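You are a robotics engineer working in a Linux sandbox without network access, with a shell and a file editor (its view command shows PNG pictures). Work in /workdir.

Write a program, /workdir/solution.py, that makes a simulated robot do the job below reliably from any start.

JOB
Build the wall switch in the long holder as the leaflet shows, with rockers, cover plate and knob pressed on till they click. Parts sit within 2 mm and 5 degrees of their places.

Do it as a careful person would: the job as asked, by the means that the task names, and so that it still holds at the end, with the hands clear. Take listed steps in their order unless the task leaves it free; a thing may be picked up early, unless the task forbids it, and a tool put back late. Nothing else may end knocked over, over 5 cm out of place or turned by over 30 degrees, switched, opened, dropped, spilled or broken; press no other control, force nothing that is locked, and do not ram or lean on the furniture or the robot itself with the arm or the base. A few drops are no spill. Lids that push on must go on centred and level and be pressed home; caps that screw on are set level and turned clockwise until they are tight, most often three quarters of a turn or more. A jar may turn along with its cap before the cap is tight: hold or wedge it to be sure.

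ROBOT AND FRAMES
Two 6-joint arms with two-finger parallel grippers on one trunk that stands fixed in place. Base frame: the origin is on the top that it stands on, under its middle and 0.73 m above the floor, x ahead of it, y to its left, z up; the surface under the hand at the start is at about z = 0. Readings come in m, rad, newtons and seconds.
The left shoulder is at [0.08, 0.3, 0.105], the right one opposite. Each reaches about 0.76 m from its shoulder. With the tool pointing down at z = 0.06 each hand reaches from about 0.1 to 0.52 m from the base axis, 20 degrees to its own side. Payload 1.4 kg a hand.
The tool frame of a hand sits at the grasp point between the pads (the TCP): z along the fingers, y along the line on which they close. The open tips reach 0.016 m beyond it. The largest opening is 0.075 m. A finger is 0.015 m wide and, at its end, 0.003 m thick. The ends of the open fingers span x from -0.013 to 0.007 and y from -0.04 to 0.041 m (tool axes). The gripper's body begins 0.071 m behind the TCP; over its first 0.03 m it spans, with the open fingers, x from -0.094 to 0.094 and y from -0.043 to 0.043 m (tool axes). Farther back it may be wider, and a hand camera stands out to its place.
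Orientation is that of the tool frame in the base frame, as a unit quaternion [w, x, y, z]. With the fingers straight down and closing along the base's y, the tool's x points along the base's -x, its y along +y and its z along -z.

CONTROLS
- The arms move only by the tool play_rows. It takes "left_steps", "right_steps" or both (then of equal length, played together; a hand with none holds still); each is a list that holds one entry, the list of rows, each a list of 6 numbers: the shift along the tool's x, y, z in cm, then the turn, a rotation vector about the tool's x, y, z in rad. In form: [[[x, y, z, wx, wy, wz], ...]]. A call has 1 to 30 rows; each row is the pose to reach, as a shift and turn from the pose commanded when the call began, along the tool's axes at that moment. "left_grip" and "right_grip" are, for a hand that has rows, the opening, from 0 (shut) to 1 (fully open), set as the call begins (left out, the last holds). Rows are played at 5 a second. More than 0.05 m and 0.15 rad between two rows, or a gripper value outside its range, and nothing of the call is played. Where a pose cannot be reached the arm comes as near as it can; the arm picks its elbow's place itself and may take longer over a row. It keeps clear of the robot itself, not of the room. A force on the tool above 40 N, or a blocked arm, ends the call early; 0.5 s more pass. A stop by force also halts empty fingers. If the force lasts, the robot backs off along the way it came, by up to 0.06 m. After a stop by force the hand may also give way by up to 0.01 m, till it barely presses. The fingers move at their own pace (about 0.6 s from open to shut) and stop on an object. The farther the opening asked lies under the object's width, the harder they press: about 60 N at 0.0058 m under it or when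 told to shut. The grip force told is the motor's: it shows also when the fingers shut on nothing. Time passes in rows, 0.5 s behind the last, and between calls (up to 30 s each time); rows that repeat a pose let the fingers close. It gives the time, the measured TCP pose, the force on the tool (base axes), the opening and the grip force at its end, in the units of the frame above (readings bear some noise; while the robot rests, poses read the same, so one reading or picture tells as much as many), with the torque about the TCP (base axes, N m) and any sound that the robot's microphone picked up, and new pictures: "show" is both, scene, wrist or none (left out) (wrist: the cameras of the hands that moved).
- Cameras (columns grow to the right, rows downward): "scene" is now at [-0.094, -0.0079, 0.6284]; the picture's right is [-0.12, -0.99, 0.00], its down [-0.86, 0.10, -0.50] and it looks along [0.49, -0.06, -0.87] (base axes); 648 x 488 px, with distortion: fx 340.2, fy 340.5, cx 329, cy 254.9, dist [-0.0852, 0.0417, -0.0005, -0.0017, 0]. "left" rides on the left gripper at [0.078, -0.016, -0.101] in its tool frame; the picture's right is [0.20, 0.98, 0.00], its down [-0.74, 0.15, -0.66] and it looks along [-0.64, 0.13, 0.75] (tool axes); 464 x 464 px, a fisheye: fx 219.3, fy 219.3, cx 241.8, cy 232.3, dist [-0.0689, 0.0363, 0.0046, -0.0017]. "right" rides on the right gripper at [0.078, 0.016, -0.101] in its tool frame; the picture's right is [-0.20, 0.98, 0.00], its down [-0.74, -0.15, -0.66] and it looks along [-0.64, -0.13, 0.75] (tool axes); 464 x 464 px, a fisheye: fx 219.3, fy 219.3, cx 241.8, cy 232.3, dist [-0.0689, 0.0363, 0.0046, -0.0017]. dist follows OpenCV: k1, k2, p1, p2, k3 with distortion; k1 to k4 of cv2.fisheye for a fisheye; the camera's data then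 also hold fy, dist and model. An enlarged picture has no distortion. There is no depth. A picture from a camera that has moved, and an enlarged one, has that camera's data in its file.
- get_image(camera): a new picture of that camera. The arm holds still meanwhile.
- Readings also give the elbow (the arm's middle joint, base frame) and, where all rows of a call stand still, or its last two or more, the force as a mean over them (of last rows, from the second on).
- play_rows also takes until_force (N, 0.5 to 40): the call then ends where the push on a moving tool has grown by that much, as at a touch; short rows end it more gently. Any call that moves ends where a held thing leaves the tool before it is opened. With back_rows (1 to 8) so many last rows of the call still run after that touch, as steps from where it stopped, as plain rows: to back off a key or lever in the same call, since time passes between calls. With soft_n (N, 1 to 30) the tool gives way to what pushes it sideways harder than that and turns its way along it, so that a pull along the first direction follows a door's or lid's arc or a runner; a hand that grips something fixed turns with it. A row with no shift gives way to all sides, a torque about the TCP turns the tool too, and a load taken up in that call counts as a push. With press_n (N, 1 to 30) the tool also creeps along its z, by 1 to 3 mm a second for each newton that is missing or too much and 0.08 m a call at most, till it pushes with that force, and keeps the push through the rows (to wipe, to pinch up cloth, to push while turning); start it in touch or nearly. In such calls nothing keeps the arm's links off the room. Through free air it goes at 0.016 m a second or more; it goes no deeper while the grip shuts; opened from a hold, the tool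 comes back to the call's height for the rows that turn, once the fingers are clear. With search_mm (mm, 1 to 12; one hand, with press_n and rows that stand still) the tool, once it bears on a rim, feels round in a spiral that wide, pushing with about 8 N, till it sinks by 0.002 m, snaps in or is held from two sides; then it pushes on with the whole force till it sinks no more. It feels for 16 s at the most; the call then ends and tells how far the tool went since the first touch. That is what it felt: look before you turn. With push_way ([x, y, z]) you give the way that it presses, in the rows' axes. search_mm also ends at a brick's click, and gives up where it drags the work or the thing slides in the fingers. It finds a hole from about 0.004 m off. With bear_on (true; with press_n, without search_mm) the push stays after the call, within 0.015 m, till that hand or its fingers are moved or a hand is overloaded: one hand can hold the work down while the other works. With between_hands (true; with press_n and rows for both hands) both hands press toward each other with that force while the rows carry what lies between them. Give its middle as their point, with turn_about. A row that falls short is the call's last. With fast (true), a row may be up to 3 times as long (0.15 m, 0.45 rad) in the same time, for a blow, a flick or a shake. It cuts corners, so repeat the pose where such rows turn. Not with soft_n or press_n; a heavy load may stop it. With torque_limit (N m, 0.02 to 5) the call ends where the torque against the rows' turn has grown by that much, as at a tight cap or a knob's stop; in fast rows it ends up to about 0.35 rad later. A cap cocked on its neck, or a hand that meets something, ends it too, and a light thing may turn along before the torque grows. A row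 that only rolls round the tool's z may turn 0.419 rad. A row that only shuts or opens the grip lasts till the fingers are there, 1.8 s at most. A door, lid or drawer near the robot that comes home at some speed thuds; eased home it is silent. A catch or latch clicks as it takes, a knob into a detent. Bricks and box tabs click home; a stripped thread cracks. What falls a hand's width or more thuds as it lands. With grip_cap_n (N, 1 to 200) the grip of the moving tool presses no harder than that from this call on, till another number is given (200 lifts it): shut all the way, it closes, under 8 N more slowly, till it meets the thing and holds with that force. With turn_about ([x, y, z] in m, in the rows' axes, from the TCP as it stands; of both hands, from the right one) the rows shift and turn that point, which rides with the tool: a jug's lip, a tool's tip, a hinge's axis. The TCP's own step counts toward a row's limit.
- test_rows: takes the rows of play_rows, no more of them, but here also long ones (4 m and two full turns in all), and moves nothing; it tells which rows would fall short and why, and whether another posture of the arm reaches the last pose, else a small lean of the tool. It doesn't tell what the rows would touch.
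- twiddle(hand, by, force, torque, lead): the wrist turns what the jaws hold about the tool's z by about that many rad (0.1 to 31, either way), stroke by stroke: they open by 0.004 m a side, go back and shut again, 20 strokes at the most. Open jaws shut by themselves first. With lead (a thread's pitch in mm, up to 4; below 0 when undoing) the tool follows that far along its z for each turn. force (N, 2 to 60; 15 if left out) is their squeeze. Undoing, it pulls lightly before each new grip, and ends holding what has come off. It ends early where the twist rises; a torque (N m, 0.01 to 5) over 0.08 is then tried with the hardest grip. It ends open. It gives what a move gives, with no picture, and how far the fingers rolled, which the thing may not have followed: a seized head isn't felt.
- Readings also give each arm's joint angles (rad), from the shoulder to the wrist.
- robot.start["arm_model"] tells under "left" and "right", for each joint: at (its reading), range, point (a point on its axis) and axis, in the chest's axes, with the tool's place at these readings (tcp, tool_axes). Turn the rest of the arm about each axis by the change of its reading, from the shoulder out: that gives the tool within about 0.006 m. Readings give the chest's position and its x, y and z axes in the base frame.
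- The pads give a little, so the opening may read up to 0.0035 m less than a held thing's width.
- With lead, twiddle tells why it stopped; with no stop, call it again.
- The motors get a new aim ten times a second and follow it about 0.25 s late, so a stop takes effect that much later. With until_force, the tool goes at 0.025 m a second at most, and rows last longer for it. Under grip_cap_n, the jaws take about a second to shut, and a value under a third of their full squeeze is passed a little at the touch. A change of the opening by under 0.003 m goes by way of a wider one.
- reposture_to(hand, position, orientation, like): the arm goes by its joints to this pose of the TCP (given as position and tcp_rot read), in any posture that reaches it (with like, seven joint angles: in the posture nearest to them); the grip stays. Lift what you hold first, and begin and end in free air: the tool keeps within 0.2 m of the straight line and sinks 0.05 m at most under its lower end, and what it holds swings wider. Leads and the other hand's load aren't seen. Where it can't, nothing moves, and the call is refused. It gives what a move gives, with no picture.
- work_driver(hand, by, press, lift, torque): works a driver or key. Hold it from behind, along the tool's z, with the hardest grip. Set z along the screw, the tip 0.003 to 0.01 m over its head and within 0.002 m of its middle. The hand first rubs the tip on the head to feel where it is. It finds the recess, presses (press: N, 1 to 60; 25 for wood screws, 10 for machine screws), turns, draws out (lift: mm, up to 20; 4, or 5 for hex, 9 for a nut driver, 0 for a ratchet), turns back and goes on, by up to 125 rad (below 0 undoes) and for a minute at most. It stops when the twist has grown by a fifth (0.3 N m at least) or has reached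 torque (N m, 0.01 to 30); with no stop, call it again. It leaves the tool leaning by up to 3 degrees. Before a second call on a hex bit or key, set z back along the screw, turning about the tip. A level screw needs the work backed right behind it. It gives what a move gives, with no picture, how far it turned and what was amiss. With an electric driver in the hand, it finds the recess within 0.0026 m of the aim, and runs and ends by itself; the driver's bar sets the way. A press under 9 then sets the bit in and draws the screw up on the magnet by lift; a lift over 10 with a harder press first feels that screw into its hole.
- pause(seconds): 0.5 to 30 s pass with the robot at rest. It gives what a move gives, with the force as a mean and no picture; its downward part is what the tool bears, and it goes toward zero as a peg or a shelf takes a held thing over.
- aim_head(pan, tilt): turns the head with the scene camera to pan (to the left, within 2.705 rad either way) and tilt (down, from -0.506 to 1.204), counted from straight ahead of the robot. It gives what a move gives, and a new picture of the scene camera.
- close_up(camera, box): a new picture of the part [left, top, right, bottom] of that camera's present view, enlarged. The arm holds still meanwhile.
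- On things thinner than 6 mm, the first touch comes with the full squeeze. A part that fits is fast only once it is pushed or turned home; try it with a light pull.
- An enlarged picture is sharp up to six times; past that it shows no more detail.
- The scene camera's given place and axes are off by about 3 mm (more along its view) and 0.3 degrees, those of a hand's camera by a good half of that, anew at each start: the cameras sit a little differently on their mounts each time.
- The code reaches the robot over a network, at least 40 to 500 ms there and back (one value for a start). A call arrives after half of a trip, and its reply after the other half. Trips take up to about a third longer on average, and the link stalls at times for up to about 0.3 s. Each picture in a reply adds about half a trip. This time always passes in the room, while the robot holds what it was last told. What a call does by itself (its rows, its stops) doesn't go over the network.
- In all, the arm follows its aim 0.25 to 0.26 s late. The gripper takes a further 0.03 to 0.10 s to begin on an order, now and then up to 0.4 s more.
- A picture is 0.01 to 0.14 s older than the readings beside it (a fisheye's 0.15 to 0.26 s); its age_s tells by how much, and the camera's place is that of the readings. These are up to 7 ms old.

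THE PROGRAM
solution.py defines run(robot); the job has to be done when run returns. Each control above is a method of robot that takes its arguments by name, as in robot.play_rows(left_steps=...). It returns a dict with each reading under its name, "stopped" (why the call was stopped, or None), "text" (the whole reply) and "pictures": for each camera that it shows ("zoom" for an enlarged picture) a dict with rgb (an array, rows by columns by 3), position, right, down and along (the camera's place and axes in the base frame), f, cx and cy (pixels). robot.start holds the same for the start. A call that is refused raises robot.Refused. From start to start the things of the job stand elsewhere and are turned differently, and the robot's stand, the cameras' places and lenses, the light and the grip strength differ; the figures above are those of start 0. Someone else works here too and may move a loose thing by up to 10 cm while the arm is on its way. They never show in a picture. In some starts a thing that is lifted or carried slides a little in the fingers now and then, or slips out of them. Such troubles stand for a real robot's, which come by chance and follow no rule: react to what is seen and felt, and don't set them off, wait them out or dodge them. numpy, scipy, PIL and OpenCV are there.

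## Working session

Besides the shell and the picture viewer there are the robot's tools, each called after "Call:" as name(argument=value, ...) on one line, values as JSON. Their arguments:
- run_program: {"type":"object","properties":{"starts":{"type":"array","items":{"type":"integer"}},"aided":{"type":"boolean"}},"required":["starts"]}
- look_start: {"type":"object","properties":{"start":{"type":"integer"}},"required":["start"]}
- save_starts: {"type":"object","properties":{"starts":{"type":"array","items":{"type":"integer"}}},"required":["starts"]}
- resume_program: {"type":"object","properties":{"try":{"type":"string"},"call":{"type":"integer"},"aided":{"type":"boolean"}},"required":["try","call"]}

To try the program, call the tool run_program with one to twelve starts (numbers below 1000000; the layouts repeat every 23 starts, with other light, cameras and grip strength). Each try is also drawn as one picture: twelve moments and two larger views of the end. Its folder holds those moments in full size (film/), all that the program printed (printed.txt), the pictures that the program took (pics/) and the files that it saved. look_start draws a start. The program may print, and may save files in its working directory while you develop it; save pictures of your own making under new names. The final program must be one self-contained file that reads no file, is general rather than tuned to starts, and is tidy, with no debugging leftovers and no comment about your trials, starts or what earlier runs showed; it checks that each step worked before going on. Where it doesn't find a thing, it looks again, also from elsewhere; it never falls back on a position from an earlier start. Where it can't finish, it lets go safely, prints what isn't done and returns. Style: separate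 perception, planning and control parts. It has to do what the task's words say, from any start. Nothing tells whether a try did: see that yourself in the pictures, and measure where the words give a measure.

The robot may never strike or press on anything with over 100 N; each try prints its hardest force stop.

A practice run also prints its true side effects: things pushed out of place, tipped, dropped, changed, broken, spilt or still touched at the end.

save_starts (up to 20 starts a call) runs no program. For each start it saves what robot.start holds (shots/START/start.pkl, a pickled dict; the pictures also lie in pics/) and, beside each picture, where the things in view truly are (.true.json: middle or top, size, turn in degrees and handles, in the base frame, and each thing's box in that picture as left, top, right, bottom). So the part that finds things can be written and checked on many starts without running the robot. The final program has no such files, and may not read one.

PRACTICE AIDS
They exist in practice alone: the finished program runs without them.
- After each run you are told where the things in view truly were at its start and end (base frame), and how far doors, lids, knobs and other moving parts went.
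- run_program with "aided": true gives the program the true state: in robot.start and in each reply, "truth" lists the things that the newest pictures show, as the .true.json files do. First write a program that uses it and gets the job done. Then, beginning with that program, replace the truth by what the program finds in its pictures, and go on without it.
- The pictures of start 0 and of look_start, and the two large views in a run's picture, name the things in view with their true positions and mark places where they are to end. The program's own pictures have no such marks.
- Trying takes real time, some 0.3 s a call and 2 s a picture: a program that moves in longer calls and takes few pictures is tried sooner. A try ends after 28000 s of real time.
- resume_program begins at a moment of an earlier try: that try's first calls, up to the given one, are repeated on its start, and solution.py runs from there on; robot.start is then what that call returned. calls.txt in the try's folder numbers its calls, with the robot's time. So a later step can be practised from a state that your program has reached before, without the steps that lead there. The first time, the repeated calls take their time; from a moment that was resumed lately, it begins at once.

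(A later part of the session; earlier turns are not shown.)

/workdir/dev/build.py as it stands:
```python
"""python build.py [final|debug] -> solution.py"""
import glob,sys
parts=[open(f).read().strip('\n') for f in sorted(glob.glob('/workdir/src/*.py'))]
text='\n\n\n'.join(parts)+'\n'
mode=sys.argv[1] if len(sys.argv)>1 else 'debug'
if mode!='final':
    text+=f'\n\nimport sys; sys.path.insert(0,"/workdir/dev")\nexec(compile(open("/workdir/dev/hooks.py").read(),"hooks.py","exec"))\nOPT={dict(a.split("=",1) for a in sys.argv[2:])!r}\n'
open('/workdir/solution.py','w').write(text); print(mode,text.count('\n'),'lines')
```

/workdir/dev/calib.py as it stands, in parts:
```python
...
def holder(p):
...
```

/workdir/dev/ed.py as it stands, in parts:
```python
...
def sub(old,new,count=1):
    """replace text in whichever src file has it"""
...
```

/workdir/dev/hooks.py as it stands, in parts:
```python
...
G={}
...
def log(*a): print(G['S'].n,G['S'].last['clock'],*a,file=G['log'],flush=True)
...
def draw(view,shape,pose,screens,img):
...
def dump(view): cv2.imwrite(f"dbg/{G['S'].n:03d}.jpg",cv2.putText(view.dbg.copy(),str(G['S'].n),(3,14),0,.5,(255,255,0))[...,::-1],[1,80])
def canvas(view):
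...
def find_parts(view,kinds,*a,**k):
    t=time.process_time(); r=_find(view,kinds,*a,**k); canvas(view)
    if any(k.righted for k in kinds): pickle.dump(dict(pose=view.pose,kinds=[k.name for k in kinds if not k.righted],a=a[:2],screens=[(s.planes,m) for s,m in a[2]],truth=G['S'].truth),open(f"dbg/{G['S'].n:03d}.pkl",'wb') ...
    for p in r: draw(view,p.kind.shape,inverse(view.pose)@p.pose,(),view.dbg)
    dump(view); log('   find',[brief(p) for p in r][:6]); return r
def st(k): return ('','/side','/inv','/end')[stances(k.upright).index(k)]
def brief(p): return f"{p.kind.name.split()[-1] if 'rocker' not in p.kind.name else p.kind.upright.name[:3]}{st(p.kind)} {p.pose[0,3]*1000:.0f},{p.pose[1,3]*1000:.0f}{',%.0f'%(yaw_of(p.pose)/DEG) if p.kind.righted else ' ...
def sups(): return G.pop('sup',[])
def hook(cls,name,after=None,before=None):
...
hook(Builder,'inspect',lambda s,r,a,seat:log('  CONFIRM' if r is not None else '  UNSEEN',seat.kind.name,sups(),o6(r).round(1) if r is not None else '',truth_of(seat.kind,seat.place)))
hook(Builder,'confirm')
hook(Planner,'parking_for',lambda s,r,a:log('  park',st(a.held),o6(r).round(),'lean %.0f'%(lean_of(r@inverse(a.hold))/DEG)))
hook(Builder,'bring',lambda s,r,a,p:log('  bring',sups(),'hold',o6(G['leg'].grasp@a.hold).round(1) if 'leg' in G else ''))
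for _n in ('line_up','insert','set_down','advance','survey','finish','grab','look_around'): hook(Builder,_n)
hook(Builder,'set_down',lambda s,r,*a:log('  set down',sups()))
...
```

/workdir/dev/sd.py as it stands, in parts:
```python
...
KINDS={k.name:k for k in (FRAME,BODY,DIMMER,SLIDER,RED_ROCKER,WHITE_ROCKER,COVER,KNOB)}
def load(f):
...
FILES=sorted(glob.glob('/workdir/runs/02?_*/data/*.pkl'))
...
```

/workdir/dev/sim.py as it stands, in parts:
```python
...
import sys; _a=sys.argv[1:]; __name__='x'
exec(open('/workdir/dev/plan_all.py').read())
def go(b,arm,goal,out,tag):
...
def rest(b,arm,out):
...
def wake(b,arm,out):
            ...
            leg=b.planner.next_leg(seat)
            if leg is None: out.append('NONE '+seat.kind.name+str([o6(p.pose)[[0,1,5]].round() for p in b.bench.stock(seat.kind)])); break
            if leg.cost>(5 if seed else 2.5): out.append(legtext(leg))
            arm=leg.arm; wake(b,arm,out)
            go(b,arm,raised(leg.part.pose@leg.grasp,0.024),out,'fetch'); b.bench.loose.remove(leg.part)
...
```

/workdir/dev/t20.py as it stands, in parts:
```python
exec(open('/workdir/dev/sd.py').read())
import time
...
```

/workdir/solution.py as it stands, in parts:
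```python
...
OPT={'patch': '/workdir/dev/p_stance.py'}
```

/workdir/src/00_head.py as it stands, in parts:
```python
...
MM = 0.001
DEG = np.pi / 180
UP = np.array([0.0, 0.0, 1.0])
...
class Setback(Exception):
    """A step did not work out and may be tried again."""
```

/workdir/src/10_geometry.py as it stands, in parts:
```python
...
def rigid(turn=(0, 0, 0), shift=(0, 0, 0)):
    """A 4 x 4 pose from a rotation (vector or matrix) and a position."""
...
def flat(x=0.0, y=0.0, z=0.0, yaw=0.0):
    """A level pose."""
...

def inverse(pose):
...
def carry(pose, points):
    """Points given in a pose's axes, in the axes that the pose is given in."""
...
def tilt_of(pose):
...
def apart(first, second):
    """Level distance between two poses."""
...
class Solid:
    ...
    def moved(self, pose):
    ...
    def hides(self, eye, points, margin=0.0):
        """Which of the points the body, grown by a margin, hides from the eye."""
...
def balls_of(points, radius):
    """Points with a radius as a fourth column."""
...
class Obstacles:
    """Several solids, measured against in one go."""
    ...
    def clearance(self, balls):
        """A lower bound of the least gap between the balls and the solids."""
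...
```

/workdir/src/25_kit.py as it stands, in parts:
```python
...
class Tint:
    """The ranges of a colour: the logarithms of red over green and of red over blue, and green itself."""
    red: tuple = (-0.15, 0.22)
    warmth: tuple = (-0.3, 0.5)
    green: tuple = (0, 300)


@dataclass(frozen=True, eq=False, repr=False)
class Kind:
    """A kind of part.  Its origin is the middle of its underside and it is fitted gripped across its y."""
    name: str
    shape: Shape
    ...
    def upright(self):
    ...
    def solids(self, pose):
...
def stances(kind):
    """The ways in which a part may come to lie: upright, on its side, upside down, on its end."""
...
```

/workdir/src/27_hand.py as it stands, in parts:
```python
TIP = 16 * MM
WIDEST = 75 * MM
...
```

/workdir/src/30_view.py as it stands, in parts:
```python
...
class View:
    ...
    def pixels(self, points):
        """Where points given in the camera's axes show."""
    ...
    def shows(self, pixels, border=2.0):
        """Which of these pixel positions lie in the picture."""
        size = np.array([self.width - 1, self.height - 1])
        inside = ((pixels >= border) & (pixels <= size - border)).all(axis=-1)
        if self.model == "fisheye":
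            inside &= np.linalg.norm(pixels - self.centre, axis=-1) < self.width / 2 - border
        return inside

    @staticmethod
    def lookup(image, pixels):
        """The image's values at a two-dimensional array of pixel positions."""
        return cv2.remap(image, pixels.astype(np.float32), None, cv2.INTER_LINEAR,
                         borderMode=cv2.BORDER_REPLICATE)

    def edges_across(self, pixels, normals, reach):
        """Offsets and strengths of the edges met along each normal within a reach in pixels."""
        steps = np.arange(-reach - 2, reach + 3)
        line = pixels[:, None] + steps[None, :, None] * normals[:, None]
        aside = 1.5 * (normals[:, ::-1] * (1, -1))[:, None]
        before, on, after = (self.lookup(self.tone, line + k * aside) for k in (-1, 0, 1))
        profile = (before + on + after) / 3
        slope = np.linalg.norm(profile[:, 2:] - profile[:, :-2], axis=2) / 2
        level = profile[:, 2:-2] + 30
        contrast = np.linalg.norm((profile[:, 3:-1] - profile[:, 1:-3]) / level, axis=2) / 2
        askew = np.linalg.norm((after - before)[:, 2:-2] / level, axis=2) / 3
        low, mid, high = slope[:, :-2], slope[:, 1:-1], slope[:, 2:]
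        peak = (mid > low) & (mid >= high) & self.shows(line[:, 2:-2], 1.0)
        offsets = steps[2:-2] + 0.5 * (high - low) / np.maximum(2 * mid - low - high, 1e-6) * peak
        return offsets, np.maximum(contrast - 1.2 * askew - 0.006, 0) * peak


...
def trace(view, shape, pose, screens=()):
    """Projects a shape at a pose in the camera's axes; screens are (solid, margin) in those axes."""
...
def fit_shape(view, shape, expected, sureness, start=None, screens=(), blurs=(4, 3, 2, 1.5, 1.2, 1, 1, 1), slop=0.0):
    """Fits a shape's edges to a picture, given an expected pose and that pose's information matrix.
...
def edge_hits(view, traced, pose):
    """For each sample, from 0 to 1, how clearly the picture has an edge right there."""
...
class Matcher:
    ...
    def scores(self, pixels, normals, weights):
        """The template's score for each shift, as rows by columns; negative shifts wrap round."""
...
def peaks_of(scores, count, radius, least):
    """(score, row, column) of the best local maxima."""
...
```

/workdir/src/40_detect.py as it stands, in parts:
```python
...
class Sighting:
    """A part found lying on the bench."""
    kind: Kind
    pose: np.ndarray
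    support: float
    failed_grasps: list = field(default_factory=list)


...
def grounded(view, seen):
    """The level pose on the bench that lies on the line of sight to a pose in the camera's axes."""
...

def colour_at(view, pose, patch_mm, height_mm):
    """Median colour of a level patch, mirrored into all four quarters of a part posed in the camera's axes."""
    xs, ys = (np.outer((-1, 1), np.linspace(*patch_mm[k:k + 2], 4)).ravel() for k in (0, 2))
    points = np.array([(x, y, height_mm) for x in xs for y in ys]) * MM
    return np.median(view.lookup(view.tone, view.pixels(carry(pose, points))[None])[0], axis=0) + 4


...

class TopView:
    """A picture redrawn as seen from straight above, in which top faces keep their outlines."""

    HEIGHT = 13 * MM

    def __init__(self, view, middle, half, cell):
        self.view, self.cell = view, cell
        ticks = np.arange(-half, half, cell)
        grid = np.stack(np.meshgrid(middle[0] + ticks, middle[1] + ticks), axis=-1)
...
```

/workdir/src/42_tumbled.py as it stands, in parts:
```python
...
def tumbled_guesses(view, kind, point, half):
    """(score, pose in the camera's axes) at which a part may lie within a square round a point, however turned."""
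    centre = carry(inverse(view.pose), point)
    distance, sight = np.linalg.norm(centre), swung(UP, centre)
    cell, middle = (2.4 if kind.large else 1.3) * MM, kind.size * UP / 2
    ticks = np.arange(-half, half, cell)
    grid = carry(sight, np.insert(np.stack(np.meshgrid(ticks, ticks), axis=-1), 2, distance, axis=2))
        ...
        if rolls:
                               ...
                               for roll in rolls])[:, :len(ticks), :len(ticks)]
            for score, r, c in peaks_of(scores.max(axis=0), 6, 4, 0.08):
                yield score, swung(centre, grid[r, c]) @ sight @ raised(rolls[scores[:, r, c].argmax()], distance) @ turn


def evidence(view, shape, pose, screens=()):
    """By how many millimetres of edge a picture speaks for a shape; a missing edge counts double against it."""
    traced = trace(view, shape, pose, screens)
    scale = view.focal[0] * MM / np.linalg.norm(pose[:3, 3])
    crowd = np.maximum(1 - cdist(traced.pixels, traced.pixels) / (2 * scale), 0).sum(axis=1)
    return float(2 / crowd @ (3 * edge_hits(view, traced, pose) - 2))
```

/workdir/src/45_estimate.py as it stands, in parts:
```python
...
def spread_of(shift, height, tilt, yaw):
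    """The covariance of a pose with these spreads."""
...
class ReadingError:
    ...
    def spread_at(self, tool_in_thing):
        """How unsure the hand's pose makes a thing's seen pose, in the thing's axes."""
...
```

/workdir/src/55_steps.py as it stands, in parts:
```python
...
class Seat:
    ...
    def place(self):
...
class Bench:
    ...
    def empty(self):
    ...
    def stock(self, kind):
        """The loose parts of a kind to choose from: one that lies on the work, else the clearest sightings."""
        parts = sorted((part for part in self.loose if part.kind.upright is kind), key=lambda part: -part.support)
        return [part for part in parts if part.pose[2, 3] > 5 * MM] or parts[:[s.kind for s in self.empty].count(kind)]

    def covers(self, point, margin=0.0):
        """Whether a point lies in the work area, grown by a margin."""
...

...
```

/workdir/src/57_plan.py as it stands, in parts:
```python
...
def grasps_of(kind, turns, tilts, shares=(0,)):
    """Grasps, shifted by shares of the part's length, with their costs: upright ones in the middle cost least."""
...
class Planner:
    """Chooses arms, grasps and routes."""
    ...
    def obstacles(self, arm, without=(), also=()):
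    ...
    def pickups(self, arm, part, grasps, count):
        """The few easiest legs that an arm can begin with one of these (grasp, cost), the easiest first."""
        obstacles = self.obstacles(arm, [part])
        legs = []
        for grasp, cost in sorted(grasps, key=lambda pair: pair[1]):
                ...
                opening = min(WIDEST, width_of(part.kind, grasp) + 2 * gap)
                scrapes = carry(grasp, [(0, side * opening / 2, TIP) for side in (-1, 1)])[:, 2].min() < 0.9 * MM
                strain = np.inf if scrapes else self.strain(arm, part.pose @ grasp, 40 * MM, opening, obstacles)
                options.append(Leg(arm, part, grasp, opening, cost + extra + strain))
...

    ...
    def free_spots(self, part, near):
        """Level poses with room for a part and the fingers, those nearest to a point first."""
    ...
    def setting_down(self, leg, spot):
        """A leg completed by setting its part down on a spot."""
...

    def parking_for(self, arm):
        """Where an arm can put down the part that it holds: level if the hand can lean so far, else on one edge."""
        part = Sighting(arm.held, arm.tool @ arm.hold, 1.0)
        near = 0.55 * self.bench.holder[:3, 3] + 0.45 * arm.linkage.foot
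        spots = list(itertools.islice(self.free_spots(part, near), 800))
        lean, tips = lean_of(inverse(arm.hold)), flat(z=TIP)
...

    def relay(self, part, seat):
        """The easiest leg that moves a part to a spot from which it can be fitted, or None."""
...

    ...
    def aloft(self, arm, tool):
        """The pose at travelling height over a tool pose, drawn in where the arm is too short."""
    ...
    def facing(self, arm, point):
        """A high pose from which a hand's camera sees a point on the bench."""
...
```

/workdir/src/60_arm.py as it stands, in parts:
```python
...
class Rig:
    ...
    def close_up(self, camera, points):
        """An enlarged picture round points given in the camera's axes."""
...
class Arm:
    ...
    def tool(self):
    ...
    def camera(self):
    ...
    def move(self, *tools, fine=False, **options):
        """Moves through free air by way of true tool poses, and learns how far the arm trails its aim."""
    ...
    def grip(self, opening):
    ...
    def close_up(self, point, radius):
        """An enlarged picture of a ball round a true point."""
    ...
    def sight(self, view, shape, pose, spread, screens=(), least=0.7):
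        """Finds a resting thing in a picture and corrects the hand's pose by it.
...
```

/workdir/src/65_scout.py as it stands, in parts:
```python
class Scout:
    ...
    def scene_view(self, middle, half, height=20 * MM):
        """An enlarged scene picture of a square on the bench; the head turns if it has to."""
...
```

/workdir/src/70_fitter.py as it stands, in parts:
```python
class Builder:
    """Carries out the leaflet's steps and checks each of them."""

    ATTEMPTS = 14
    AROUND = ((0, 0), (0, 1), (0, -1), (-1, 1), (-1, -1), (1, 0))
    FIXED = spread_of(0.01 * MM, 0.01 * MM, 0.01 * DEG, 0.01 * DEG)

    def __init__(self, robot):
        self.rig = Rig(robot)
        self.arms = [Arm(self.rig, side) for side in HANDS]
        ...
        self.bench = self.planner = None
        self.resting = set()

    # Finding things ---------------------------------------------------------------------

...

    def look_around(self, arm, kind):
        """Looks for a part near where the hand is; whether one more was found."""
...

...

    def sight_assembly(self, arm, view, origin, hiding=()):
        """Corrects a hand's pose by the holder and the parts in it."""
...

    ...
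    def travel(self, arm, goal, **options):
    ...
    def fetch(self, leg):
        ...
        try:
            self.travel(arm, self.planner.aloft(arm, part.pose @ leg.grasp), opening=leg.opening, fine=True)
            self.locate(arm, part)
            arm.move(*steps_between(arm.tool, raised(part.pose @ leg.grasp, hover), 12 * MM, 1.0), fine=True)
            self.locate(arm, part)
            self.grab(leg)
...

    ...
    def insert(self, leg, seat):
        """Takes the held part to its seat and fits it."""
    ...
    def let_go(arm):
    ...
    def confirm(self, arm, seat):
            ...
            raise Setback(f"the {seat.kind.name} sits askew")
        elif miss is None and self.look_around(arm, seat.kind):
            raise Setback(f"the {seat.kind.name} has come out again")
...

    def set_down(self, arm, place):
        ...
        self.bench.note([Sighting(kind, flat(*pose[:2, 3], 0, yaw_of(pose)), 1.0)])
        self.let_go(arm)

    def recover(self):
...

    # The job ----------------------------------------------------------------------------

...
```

```bash
cd /workdir; export OMP_NUM_THREADS=1 OPENBLAS_NUM_THREADS=1; cat > dev/e.py <<'EOF'
import sys; sys.path.insert(0,'/workdir/dev')
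from ed import *
between("def evidence(",None,'''def evidence(view, shape, pose, screens=()):
    """Millimetres of a shape's edges that a picture has, less those that it lacks; edges that merge count once."""
    traced = trace(view, shape, pose, screens)
    if len(traced.index) < 8:
        return 0.0
    scale = view.focal[0] * MM / np.linalg.norm(pose[:3, 3])
    crowd = np.maximum(1 - cdist(traced.pixels, traced.pixels) / (2 * scale), 0).sum(axis=1)
    return float(2 * np.sqrt(traced.weights) / crowd @ (2 * edge_hits(view, traced, pose) - 1))


def as_it_lies(view, kind, fit, screens):
    """The sighting for a fit of a part: in its nearest stance, and level if it is about level with the bench."""
    spins = [view.pose @ fit.pose @ flat(yaw=yaw * DEG) for yaw in range(0, 360, 4 if kind.round else 180)]
    stance, pose = min(((stance, spin @ inverse(stance.upright_axes)) for stance in stances(kind) for spin in spins),
                       key=lambda option: tilt_of(option[1]))
    merit = evidence(view, kind.shape, fit.pose, screens) - min(tilt_of(pose) / DEG, 15)
    if pose[2, 3] < 6 * MM and tilt_of(pose) * kind.radius < 4 * MM:
        pose = grounded(view, inverse(view.pose) @ pose)
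    return Sighting(stance, pose, fit.support, merit=merit)


def find_tumbled(view, kind, point, half, others=(), screens=()):
    """The best sighting of a part within a square round a point, however it lies and on whatever; or None.

    The others are known things that are not to be taken for it.
    """
    to_camera, corners = inverse(view.pose), kind.shape.solids[0].corners
    core = np.vstack([share * corners + (1 - share) * corners.mean(axis=0) for share in (0.25, 0.5, 0.75)])
    taken = [solid for other in others for solid in other.kind.solids(to_camera @ other.pose)]

    def plausible(pose):
        points = carry(pose, core)
        return (kind.tint.fits(colour_at(view, points), slack=0.15)
                and not any(solid.hides(np.zeros(3), points).mean() > 0.7 for solid in taken))

    guesses = [pose for _, pose in sorted(tumbled_guesses(view, kind, point, half), key=lambda guess: -guess[0])]
    found = []
    for guess in itertools.islice(filter(plausible, guesses), 120):
        blur = max(1.5, (3 if kind.large else 1.5) * MM * view.focal[0] / np.linalg.norm(guess[:3, 3]))
        fit = fit_shape(view, kind.shape, guess, TUMBLED, screens=screens, blurs=np.geomspace(blur, 0.9, 9))
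        if fit.support > 0.68 and fit.share > 0.5 and plausible(fit.pose):
            found.append(as_it_lies(view, kind, fit, screens))
    return max((part for part in found if part.merit > 35), key=lambda part: part.merit, default=None)
''')
sub("peaks_of(scores.max(axis=0), 6, 4, 0.08)","peaks_of(scores.max(axis=0), 10, 4, 0.08)")
sub('''    green: tuple = (0, 300)
''','''    green: tuple = (0, 300)

    def fits(self, colour, slack=0.0):
        red, green, blue = colour
        values, slacks = (np.log(red / green), np.log(red / blue), green), (slack, slack, 200 * slack)
        return all(low - by <= value <= high + by for value, by, (low, high) in zip(values, slacks, astuple(self)))
''')
between("def colour_at(","class TopView",'''def colour_at(view, points):
    """The median colour at points given in the camera's axes."""
    return np.median(view.lookup(view.tone, view.pixels(points)[None])[0], axis=0) + 4


def colour_fits(view, kind, pose):
    """Whether the top of an upright part, posed in the camera's axes, has its kind's colour."""
    xs, ys = (np.outer((-1, 1), np.linspace(*kind.patch_mm[k:k + 2], 4)).ravel() for k in (0, 2))
    return kind.tint.fits(colour_at(view, carry(pose, np.array([(x, y, kind.face_mm) for x in xs for y in ys]) * MM)))


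''')
sub('''    """A part found lying on the bench."""''','''    """A loose part that was found."""''')
sub('''    failed_grasps: list = field(default_factory=list)
''','''    merit: float = 0.0
    failed_grasps: list = field(default_factory=list)

    @property
    def middle(self):
        return carry(self.pose, self.kind.size * UP / 2)

    @property
    def perched(self):
        """Whether it lies on or leans against something."""
        return self.pose[2, 3] > 4 * MM or tilt_of(self.pose) > 2 * DEG
''')
sub("if part.pose[2, 3] > 5 * MM] or parts","if part.perched] or parts")
sub('''    def covers(self, point''','''    def lookalikes(self, kind):
        """The known things that a fallen part of a kind might be mistaken for."""
        return ([part for part in self.loose if not part.kind.large and not kind.large]
                + [seat for seat in self.filled if seat.kind is kind])

    def covers(self, point''')
# scout
sub('''    @staticmethod
    def scan_from_hand''','''    @staticmethod
    def squares_round(bench, point, pitch):
        """The middles of squares that cover the work area, the nearest to a point first."""
        steps = sorted(itertools.product(range(-7, 8), repeat=2), key=np.linalg.norm)
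        middles = [np.array([*(point[:2] + pitch * np.array(step)), 20 * MM]) for step in steps]
        return [middle for middle in middles if bench.covers(middle, pitch / 2)]

    @staticmethod
    def examine(bench, arm, kind, point):
        """How a part near a point lies, as a hand's camera shows it; None if it shows none."""
        half = kind.radius + 30 * MM
        view, eye = arm.close_up(point, half), arm.camera[:3, 3]
        points = [eye + (point - eye) * (eye[2] - height) / (eye[2] - point[2]) for height in (10 * MM, 35 * MM)]
        found = [find_tumbled(view, kind, point, half, bench.lookalikes(kind), arm.screens()) for point in points]
        return max(filter(None, found), key=lambda part: part.merit, default=None)

    @staticmethod
    def scan_from_hand''')
# fitter
sub('''        self.resting = set()
''','''        self.resting = set()
        self.upset = set()    # the kinds of which a part may have tipped over
''')
between("    def look_around(","    def sight_assembly",'''    def look_around(self, arm, kind, point):
        """Looks for an upright part round a point; whether one more was found."""
        self.travel(arm, self.planner.facing(arm, point), opening=WIDEST)
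        return self.scout.scan_from_hand(self.bench, arm, [kind], self.AROUND)

    def hunt(self, kind, point):
        """Looks for a fallen part in ever wider rings: the head finds it and a hand sees how it lies."""
        self.upset.add(kind)
        half = 50 * MM + kind.radius
        for middle in self.scout.squares_round(self.bench, point, 0.1):
            for arm in self.arms:
                self.rest(arm)
            view = self.scout.scene_view(middle, half, 40 * MM)
            guess = find_tumbled(view, kind, middle, half, self.bench.lookalikes(kind), self.scout.screens(view))
            if guess and self.bench.covers(guess.middle):
                arm = min(self.arms, key=lambda arm: abs(np.linalg.norm(guess.middle - arm.linkage.foot) - 0.25))
                self.wake(arm)
                self.travel(arm, self.planner.facing(arm, guess.middle), opening=WIDEST)
                if part := self.scout.examine(self.bench, arm, kind, guess.middle):
                    self.bench.loose.append(part)
                    return

    def locate(self, arm, part):
        """Finds a loose part under the hand again."""
        doubt = np.sqrt(np.trace(arm.error.spread_at(inverse(part.pose) @ arm.tool)[:2, :2]))
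        view = arm.close_up(part.middle, part.kind.radius + 16 * MM + 2 * doubt)
        screens = [(solid.moved(inverse(arm.camera)), -2 * MM * part.perched) for solid in self.bench.assembly]
        pose = arm.sight(view, part.kind.shape, part.pose, self.PERCHED if part.perched else self.LEVEL, screens)
        if pose is None:
            self.bench.loose.remove(part)
            if part.kind.upright in self.upset:
                self.hunt(part.kind.upright, part.middle)
            else:
                self.look_around(arm, part.kind, part.middle)
            raise Setback(f"the {part.kind.name} is not where it was seen")
        part.pose = pose

    def reconsider(self, arm, part):
        """Checks from this side how a part lies that may have tipped over."""
        self.bench.loose.remove(part)
        seen = self.scout.examine(self.bench, arm, part.kind.upright, part.middle) or part
        turn = inverse(part.pose @ part.kind.upright_axes) @ seen.pose @ seen.kind.upright_axes
        alike = min(turn[2, 2], 1 if part.kind.upright.round else abs(turn[1, 1])) > np.cos(12 * DEG)
        self.bench.loose.append(part if alike else seen)
        if not alike:
            raise Setback(f"the {part.kind.name} lies otherwise than it seemed")

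''')
sub('''    FIXED = spread_of(0.01 * MM, 0.01 * MM, 0.01 * DEG, 0.01 * DEG)
''','''    FIXED = spread_of(0.01 * MM, 0.01 * MM, 0.01 * DEG, 0.01 * DEG)
    LEVEL = spread_of(2.5 * MM, 0.2 * MM, 0.05 * DEG, 2 * DEG)
    PERCHED = spread_of(3 * MM, 3 * MM, 2 * DEG, 2 * DEG)
''')
sub('''opening=leg.opening, fine=True)
            self.locate(arm, part)''','''opening=leg.opening, fine=True)
            if part.kind.upright in self.upset:
                self.reconsider(arm, part)
            self.locate(arm, part)''')
sub("self.look_around(arm, seat.kind):","self.look_around(arm, seat.kind, seat.place[:3, 3]):")
between('''                self.let_go(arm)
                self.find_fallen''',"    # The job","""                kind, point = arm.held.upright, arm.tool[:3, 3]
                self.let_go(arm)
                self.hunt(kind, point)

""")
sub('''        if leg is None:
            raise Setback(f"no {seat''','''        if leg is None:
            self.hunt(seat.kind, seat.place[:3, 3])
            raise Setback(f"no {seat''')
sub("ATTEMPTS = 14","ATTEMPTS = 20")
# planner
sub('''        obstacles = self.obstacles(arm, [part])
        legs = []''','''        obstacles = self.obstacles(arm, [part], [self.FLOOR])
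        legs = []''')
sub('''                scrapes = carry(grasp, [(0, side * opening / 2, TIP) for side in (-1, 1)])[:, 2].min() < 0.9 * MM
''','''                tips = carry(grasp, [(0, side * opening / 2, TIP) for side in (-1, 1)])
                scrapes = tips[:, 2].min() < 0.9 * MM or carry(part.pose, tips)[:, 2].min() < 0
''')
between("    def relay(self","    @staticmethod\n    def drawn_in",'''    def any_pickups(self, part):
        """The easiest legs that begin by taking a part with any grasp at all."""
        turns = np.arange(0, 360, 180 if part.kind.large else 90) * DEG
        grasps = grasps_of(part.kind, turns, self.RELAY_TILTS, (0, -0.3, 0.3))
        return [leg for arm in self.arms for leg in self.pickups(arm, part, grasps, 5)]

    def relay(self, part, seat):
        """The easiest leg that moves a part to a spot from which it can be fitted, or None."""
        pickups = self.any_pickups(part)
        between = np.mean([arm.linkage.foot for arm in self.arms], axis=0) + (0.17, 0, 0)
        legs = []
        for spot in itertools.islice(self.free_spots(part, between), 1200 if pickups else 0):
            onward = min(map(cost_of, self.onward(Sighting(part.kind, spot, 1.0), seat)), default=np.inf)
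            if onward < self.RELAY_COST:
                leg = min((self.setting_down(leg, spot) for leg in pickups), key=cost_of)
                if leg.cost < np.inf:
                    legs.append(replace(leg, cost=leg.cost + onward + self.RELAY_COST))
            if len(legs) >= 18:
                break
        return min(legs, key=cost_of, default=None)

    def clearing(self, part):
        """A leg that takes the nearest neighbour away from a part that is hemmed in, or None."""
        ball = balls_of(part.middle, part.kind.radius)
        gaps = {other: Obstacles(other.kind.solids(other.pose)).clearance(ball)
                for other in self.bench.loose if other is not part}
        for other in sorted((other for other in gaps if gaps[other] < 30 * MM), key=gaps.get):
            for leg in sorted(self.any_pickups(other), key=cost_of):
                spots = (spot for spot in self.free_spots(other, self.handy(leg.arm))
                         if apart(spot, part.pose) > part.kind.radius + other.kind.radius + 40 * MM)
                legs = (self.setting_down(leg, spot) for spot in itertools.islice(spots, 800))
                if easy := next((done for done in legs if done.cost < leg.cost + 1), None):
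                    return easy
        return None

    def next_leg(self, seat):
        """The leg that best brings a part nearer to a seat, or None."""
        parts = self.bench.stock(seat.kind)
        legs = [leg for part in parts for leg in self.onward(part, seat)]
        if all(leg.cost > self.RELAY_COST for leg in legs):
            legs += [leg for part in parts if (leg := self.relay(part, seat))]
        return min(legs or filter(None, map(self.clearing, parts)), key=cost_of, default=None)

''')
sub('''        near = 0.55 * self.bench.holder[:3, 3] + 0.45 * arm.linkage.foot
        spots = list(itertools.islice(self.free_spots(part, near), 800))''','''        spots = list(itertools.islice(self.free_spots(part, self.handy(arm)), 800))''')
sub('''    def parking_for(''','''    def handy(self, arm):
        """A point that an arm reaches with ease."""
        return 0.55 * self.bench.holder[:3, 3] + 0.45 * arm.linkage.foot

    def parking_for(''')
EOF
python dev/e.py
python - <<'EOF'
t=open('/workdir/dev/hooks.py').read()
t=t.replace('''    if any(k.righted for k in kinds): pickle.dump(dict(pose=view.pose,kinds=[k.name for k in kinds if not k.righted],a=a[:2],screens=[(s.planes,m) for s,m in a[2]],truth=G['S'].truth),open(f"dbg/{G['S'].n:03d}.pkl",'wb'))\n''','')
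t=t.replace('''def st(k):''','''_tum=find_tumbled
def find_tumbled(view,kind,point,half,others=(),screens=()):
    t=time.process_time(); r=_tum(view,kind,point,half,others,screens); canvas(view); os.makedirs('tum',exist_ok=True)
    pickle.dump(dict(view={k:v for k,v in view.__dict__.items() if k not in('tone','dbg')},kind=kind.name,point=point,half=half,others=[(o.kind.name,stances(o.kind.upright).index(o.kind),o.pose) for o in others],screens=[(s.planes,m) for s,m in screens],truth=G['S'].truth),open(f"tum/{G['S'].n:03d}.pkl",'wb'))
    if r: draw(view,r.kind.shape,inverse(view.pose)@r.pose,(),view.dbg)
    dump(view)
    if r or view.width<500: log('   tumbled','hand' if view.width<500 else 'head',r and brief(r),r and 'merit %.0f'%r.merit,'%.0fs'%(time.process_time()-t))
    return r
def st(k):''')
t=t.replace('''{' z%.0f'%(p.pose[2,3]*1000) if p.pose[2,3]>.002 else ''}''','''{' z%.0f t%.0f'%(p.pose[2,3]*1000,tilt_of(p.pose)/DEG) if p.perched else ''}''')
t=t.replace("'grab','look_around')","'grab','look_around','reconsider')")
t=t.replace("hook(Builder,'confirm')","hook(Builder,'confirm')\nhook(Builder,'hunt',lambda s,r,k,p:log('HUNTED',[brief(q) for q in s.bench.loose if q.kind.upright is k][-1:],'truth',[(t['centre'],t['yaw'],t['tilt']) for t in G['S'].truth if t['name']==k.name]))")
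open('/workdir/dev/hooks.py','w').write(t)
EOF
cat > dev/p_drop.py <<'EOF'
# practice harness: a normal build in which the fingers are opened mid-carry now and then
def _bring(b,arm,pose,f=Builder.bring):
    if 'rng' not in G:
        G['rng']=r=np.random.default_rng(int(abs(b.arms[0].mount[0,3])*1e7)+int(OPT.get('seed',0)))
        G['drops']={1,r.choice([2,3,4]),5,r.choice([6,7,8]),r.choice([9,10,11]),12,13}; G['drops']={d for d in G['drops'] if r.random()<float(OPT.get('p',.7))}
    i=b.bench.seats.index(b.bench.empty[0])
    if i in G['drops'] and pose[2,3]>0.02:
        G['drops'].discard(i); goal=b.planner.aloft(arm,pose@inverse(arm.hold))
        route=next(filter(None,(b.planner.route(arm,goal,m) for m in Planner.MARGINS))); b.resting.discard(arm)
        d=G['rng'].uniform(0.0,0.13); k=min(range(len(route)-1),key=lambda k:abs(apart(route[k],goal)-d))
        arm.move(*route[:k],route[k]@rigid(G['rng'].normal(0,.08,3),np.r_[G['rng'].normal(0,.006,2),0])); log('== DROP',arm.held.name,'%.0f'%(1000*apart(route[k],goal)))
        arm.move(*route[k+1:],opening=arm.opening+0.012); arm.grip(0); raise Setback('dropped')
    return f(b,arm,pose)
Builder.bring=_bring
Builder.ATTEMPTS=12
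EOF
python dev/build.py debug patch=/workdir/dev/p_drop.py; timeout 500 python dev/sim.py 0 0 12 2>&1 | tail -5
```

```text
debug 2232 lines
0 8s restl60 | r h body@148,-259 t180 ln-0 o56 c7.7 RELAY[220.   0.  30.] | r rocker@211,-345 t180 ln-0 o56 c3.3
12 51s restl0 | r  frame@9,-191 t0 ln-12 o70 c7.6 RELAY[ 240. -360.  180.] | fetch r m5 n18 room[18.  6. 72.] 11s | bring r m5 n26 room[18.  6. 53.] 9s | r h body@605,-208 t86 ln11 o38 c9.3 RELAY[300. -40. 120.] | r module@144,-254 t90 ln-12 o38 c7.5 RELAY[300. -60.  60.] | fetch l m2 n18 room[15. 26.  3.] 2s | rest l m9 n18 room[15. 73. 10.] 1s
```

```bash
cd /workdir; export OMP_NUM_THREADS=1 OPENBLAS_NUM_THREADS=1; cat > dev/t25.py <<'EOF'
exec(open('/workdir/dev/sd.py').read())
import time
def work(f):
    d=load(f)
    if d['tag']!='head': return
    t=time.process_time(); k=KINDS[d['kind']]; r=find_tumbled(d['view'],k,d['pose'][:3,3]+(.02,-.02,.02),.07)
    return f[23:-4],d['kind'][-6:],d['stance'],r and (stances(k).index(r.kind),int(1000*apart(r.pose,d['pose'])),int(1000*r.pose[2,3]),round(r.support,2),int(r.merit)),int(time.process_time()-t)
from multiprocessing import Pool
for r in Pool(2).map(work,FILES):
    if r: print(*r)
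EOF
python dev/t25.py
```

```text
0/data/093 slider 1 (1, 2, 6, 0.91, 72) 1
0/data/128 slider 2 (2, 0, 6, 0.85, 70) 1
0/data/156 rocker 1 (1, 0, 0, 0.84, 96) 2
0/data/185 rocker 2 (2, 1, 0, 0.92, 126) 2
0/data/220 rocker 3 (3, 1, 0, 0.95, 104) 2
1/data/057 h body 1 (1, 5, 0, 0.72, 93) 2
1/data/094 h body 2 (2, 7, 0, 0.74, 91) 2
1/data/128 r knob 1 (1, 5, 0, 0.83, 48) 0
1/data/172 rocker 1 (1, 6, 0, 0.75, 69) 2
1/data/208 rocker 1 (1, 5, 0, 0.8, 74) 2
1/data/241 rocker 2 (2, 8, 0, 0.98, 180) 2
1/data/277 slider 3 (0, 40, 14, 0.86, 107) 1
3/data/064 rocker 1 (1, 3, 0, 0.88, 115) 2
3/data/095 rocker 2 (2, 6, -9, 0.79, 105) 2
3/data/132 module 3 (3, 1, 0, 0.89, 82) 2
3/data/183 r knob 1 (1, 8, 0, 0.96, 74) 0
3/data/238 h body 3 (3, 5, 0, 0.75, 91) 2
49/data/060 rocker 1 (1, 5, 0, 0.94, 129) 2
49/data/094 rocker 2 (2, 1, 0, 0.79, 130) 2
49/data/129 module 3 (3, 2, 0, 0.86, 87) 2
49/data/172 rocker 1 (1, 1, 0, 0.9, 120) 2
49/data/210 rocker 2 (2, 7, 0, 0.99, 182) 2
52/data/063 slider 1 (1, 3, 0, 0.92, 75) 1
52/data/092 slider 2 (2, 4, 0, 0.95, 82) 1
52/data/127 rocker 3 (2, 44, 42, 0.84, 123) 2
52/data/163 rocker 1 (1, 11, -7, 0.8, 60) 2
52/data/199 rocker 2 (2, 2, 0, 0.99, 189) 2
52/data/229 module 3 (3, 4, 0, 0.9, 105) 2
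6/data/057 rocker 3 (3, 3, 0, 0.78, 55) 2
6/data/107 rocker 1 (1, 13, -4, 0.8, 62) 2
6/data/163 slider 3 (3, 2, 0, 0.89, 54) 1
```

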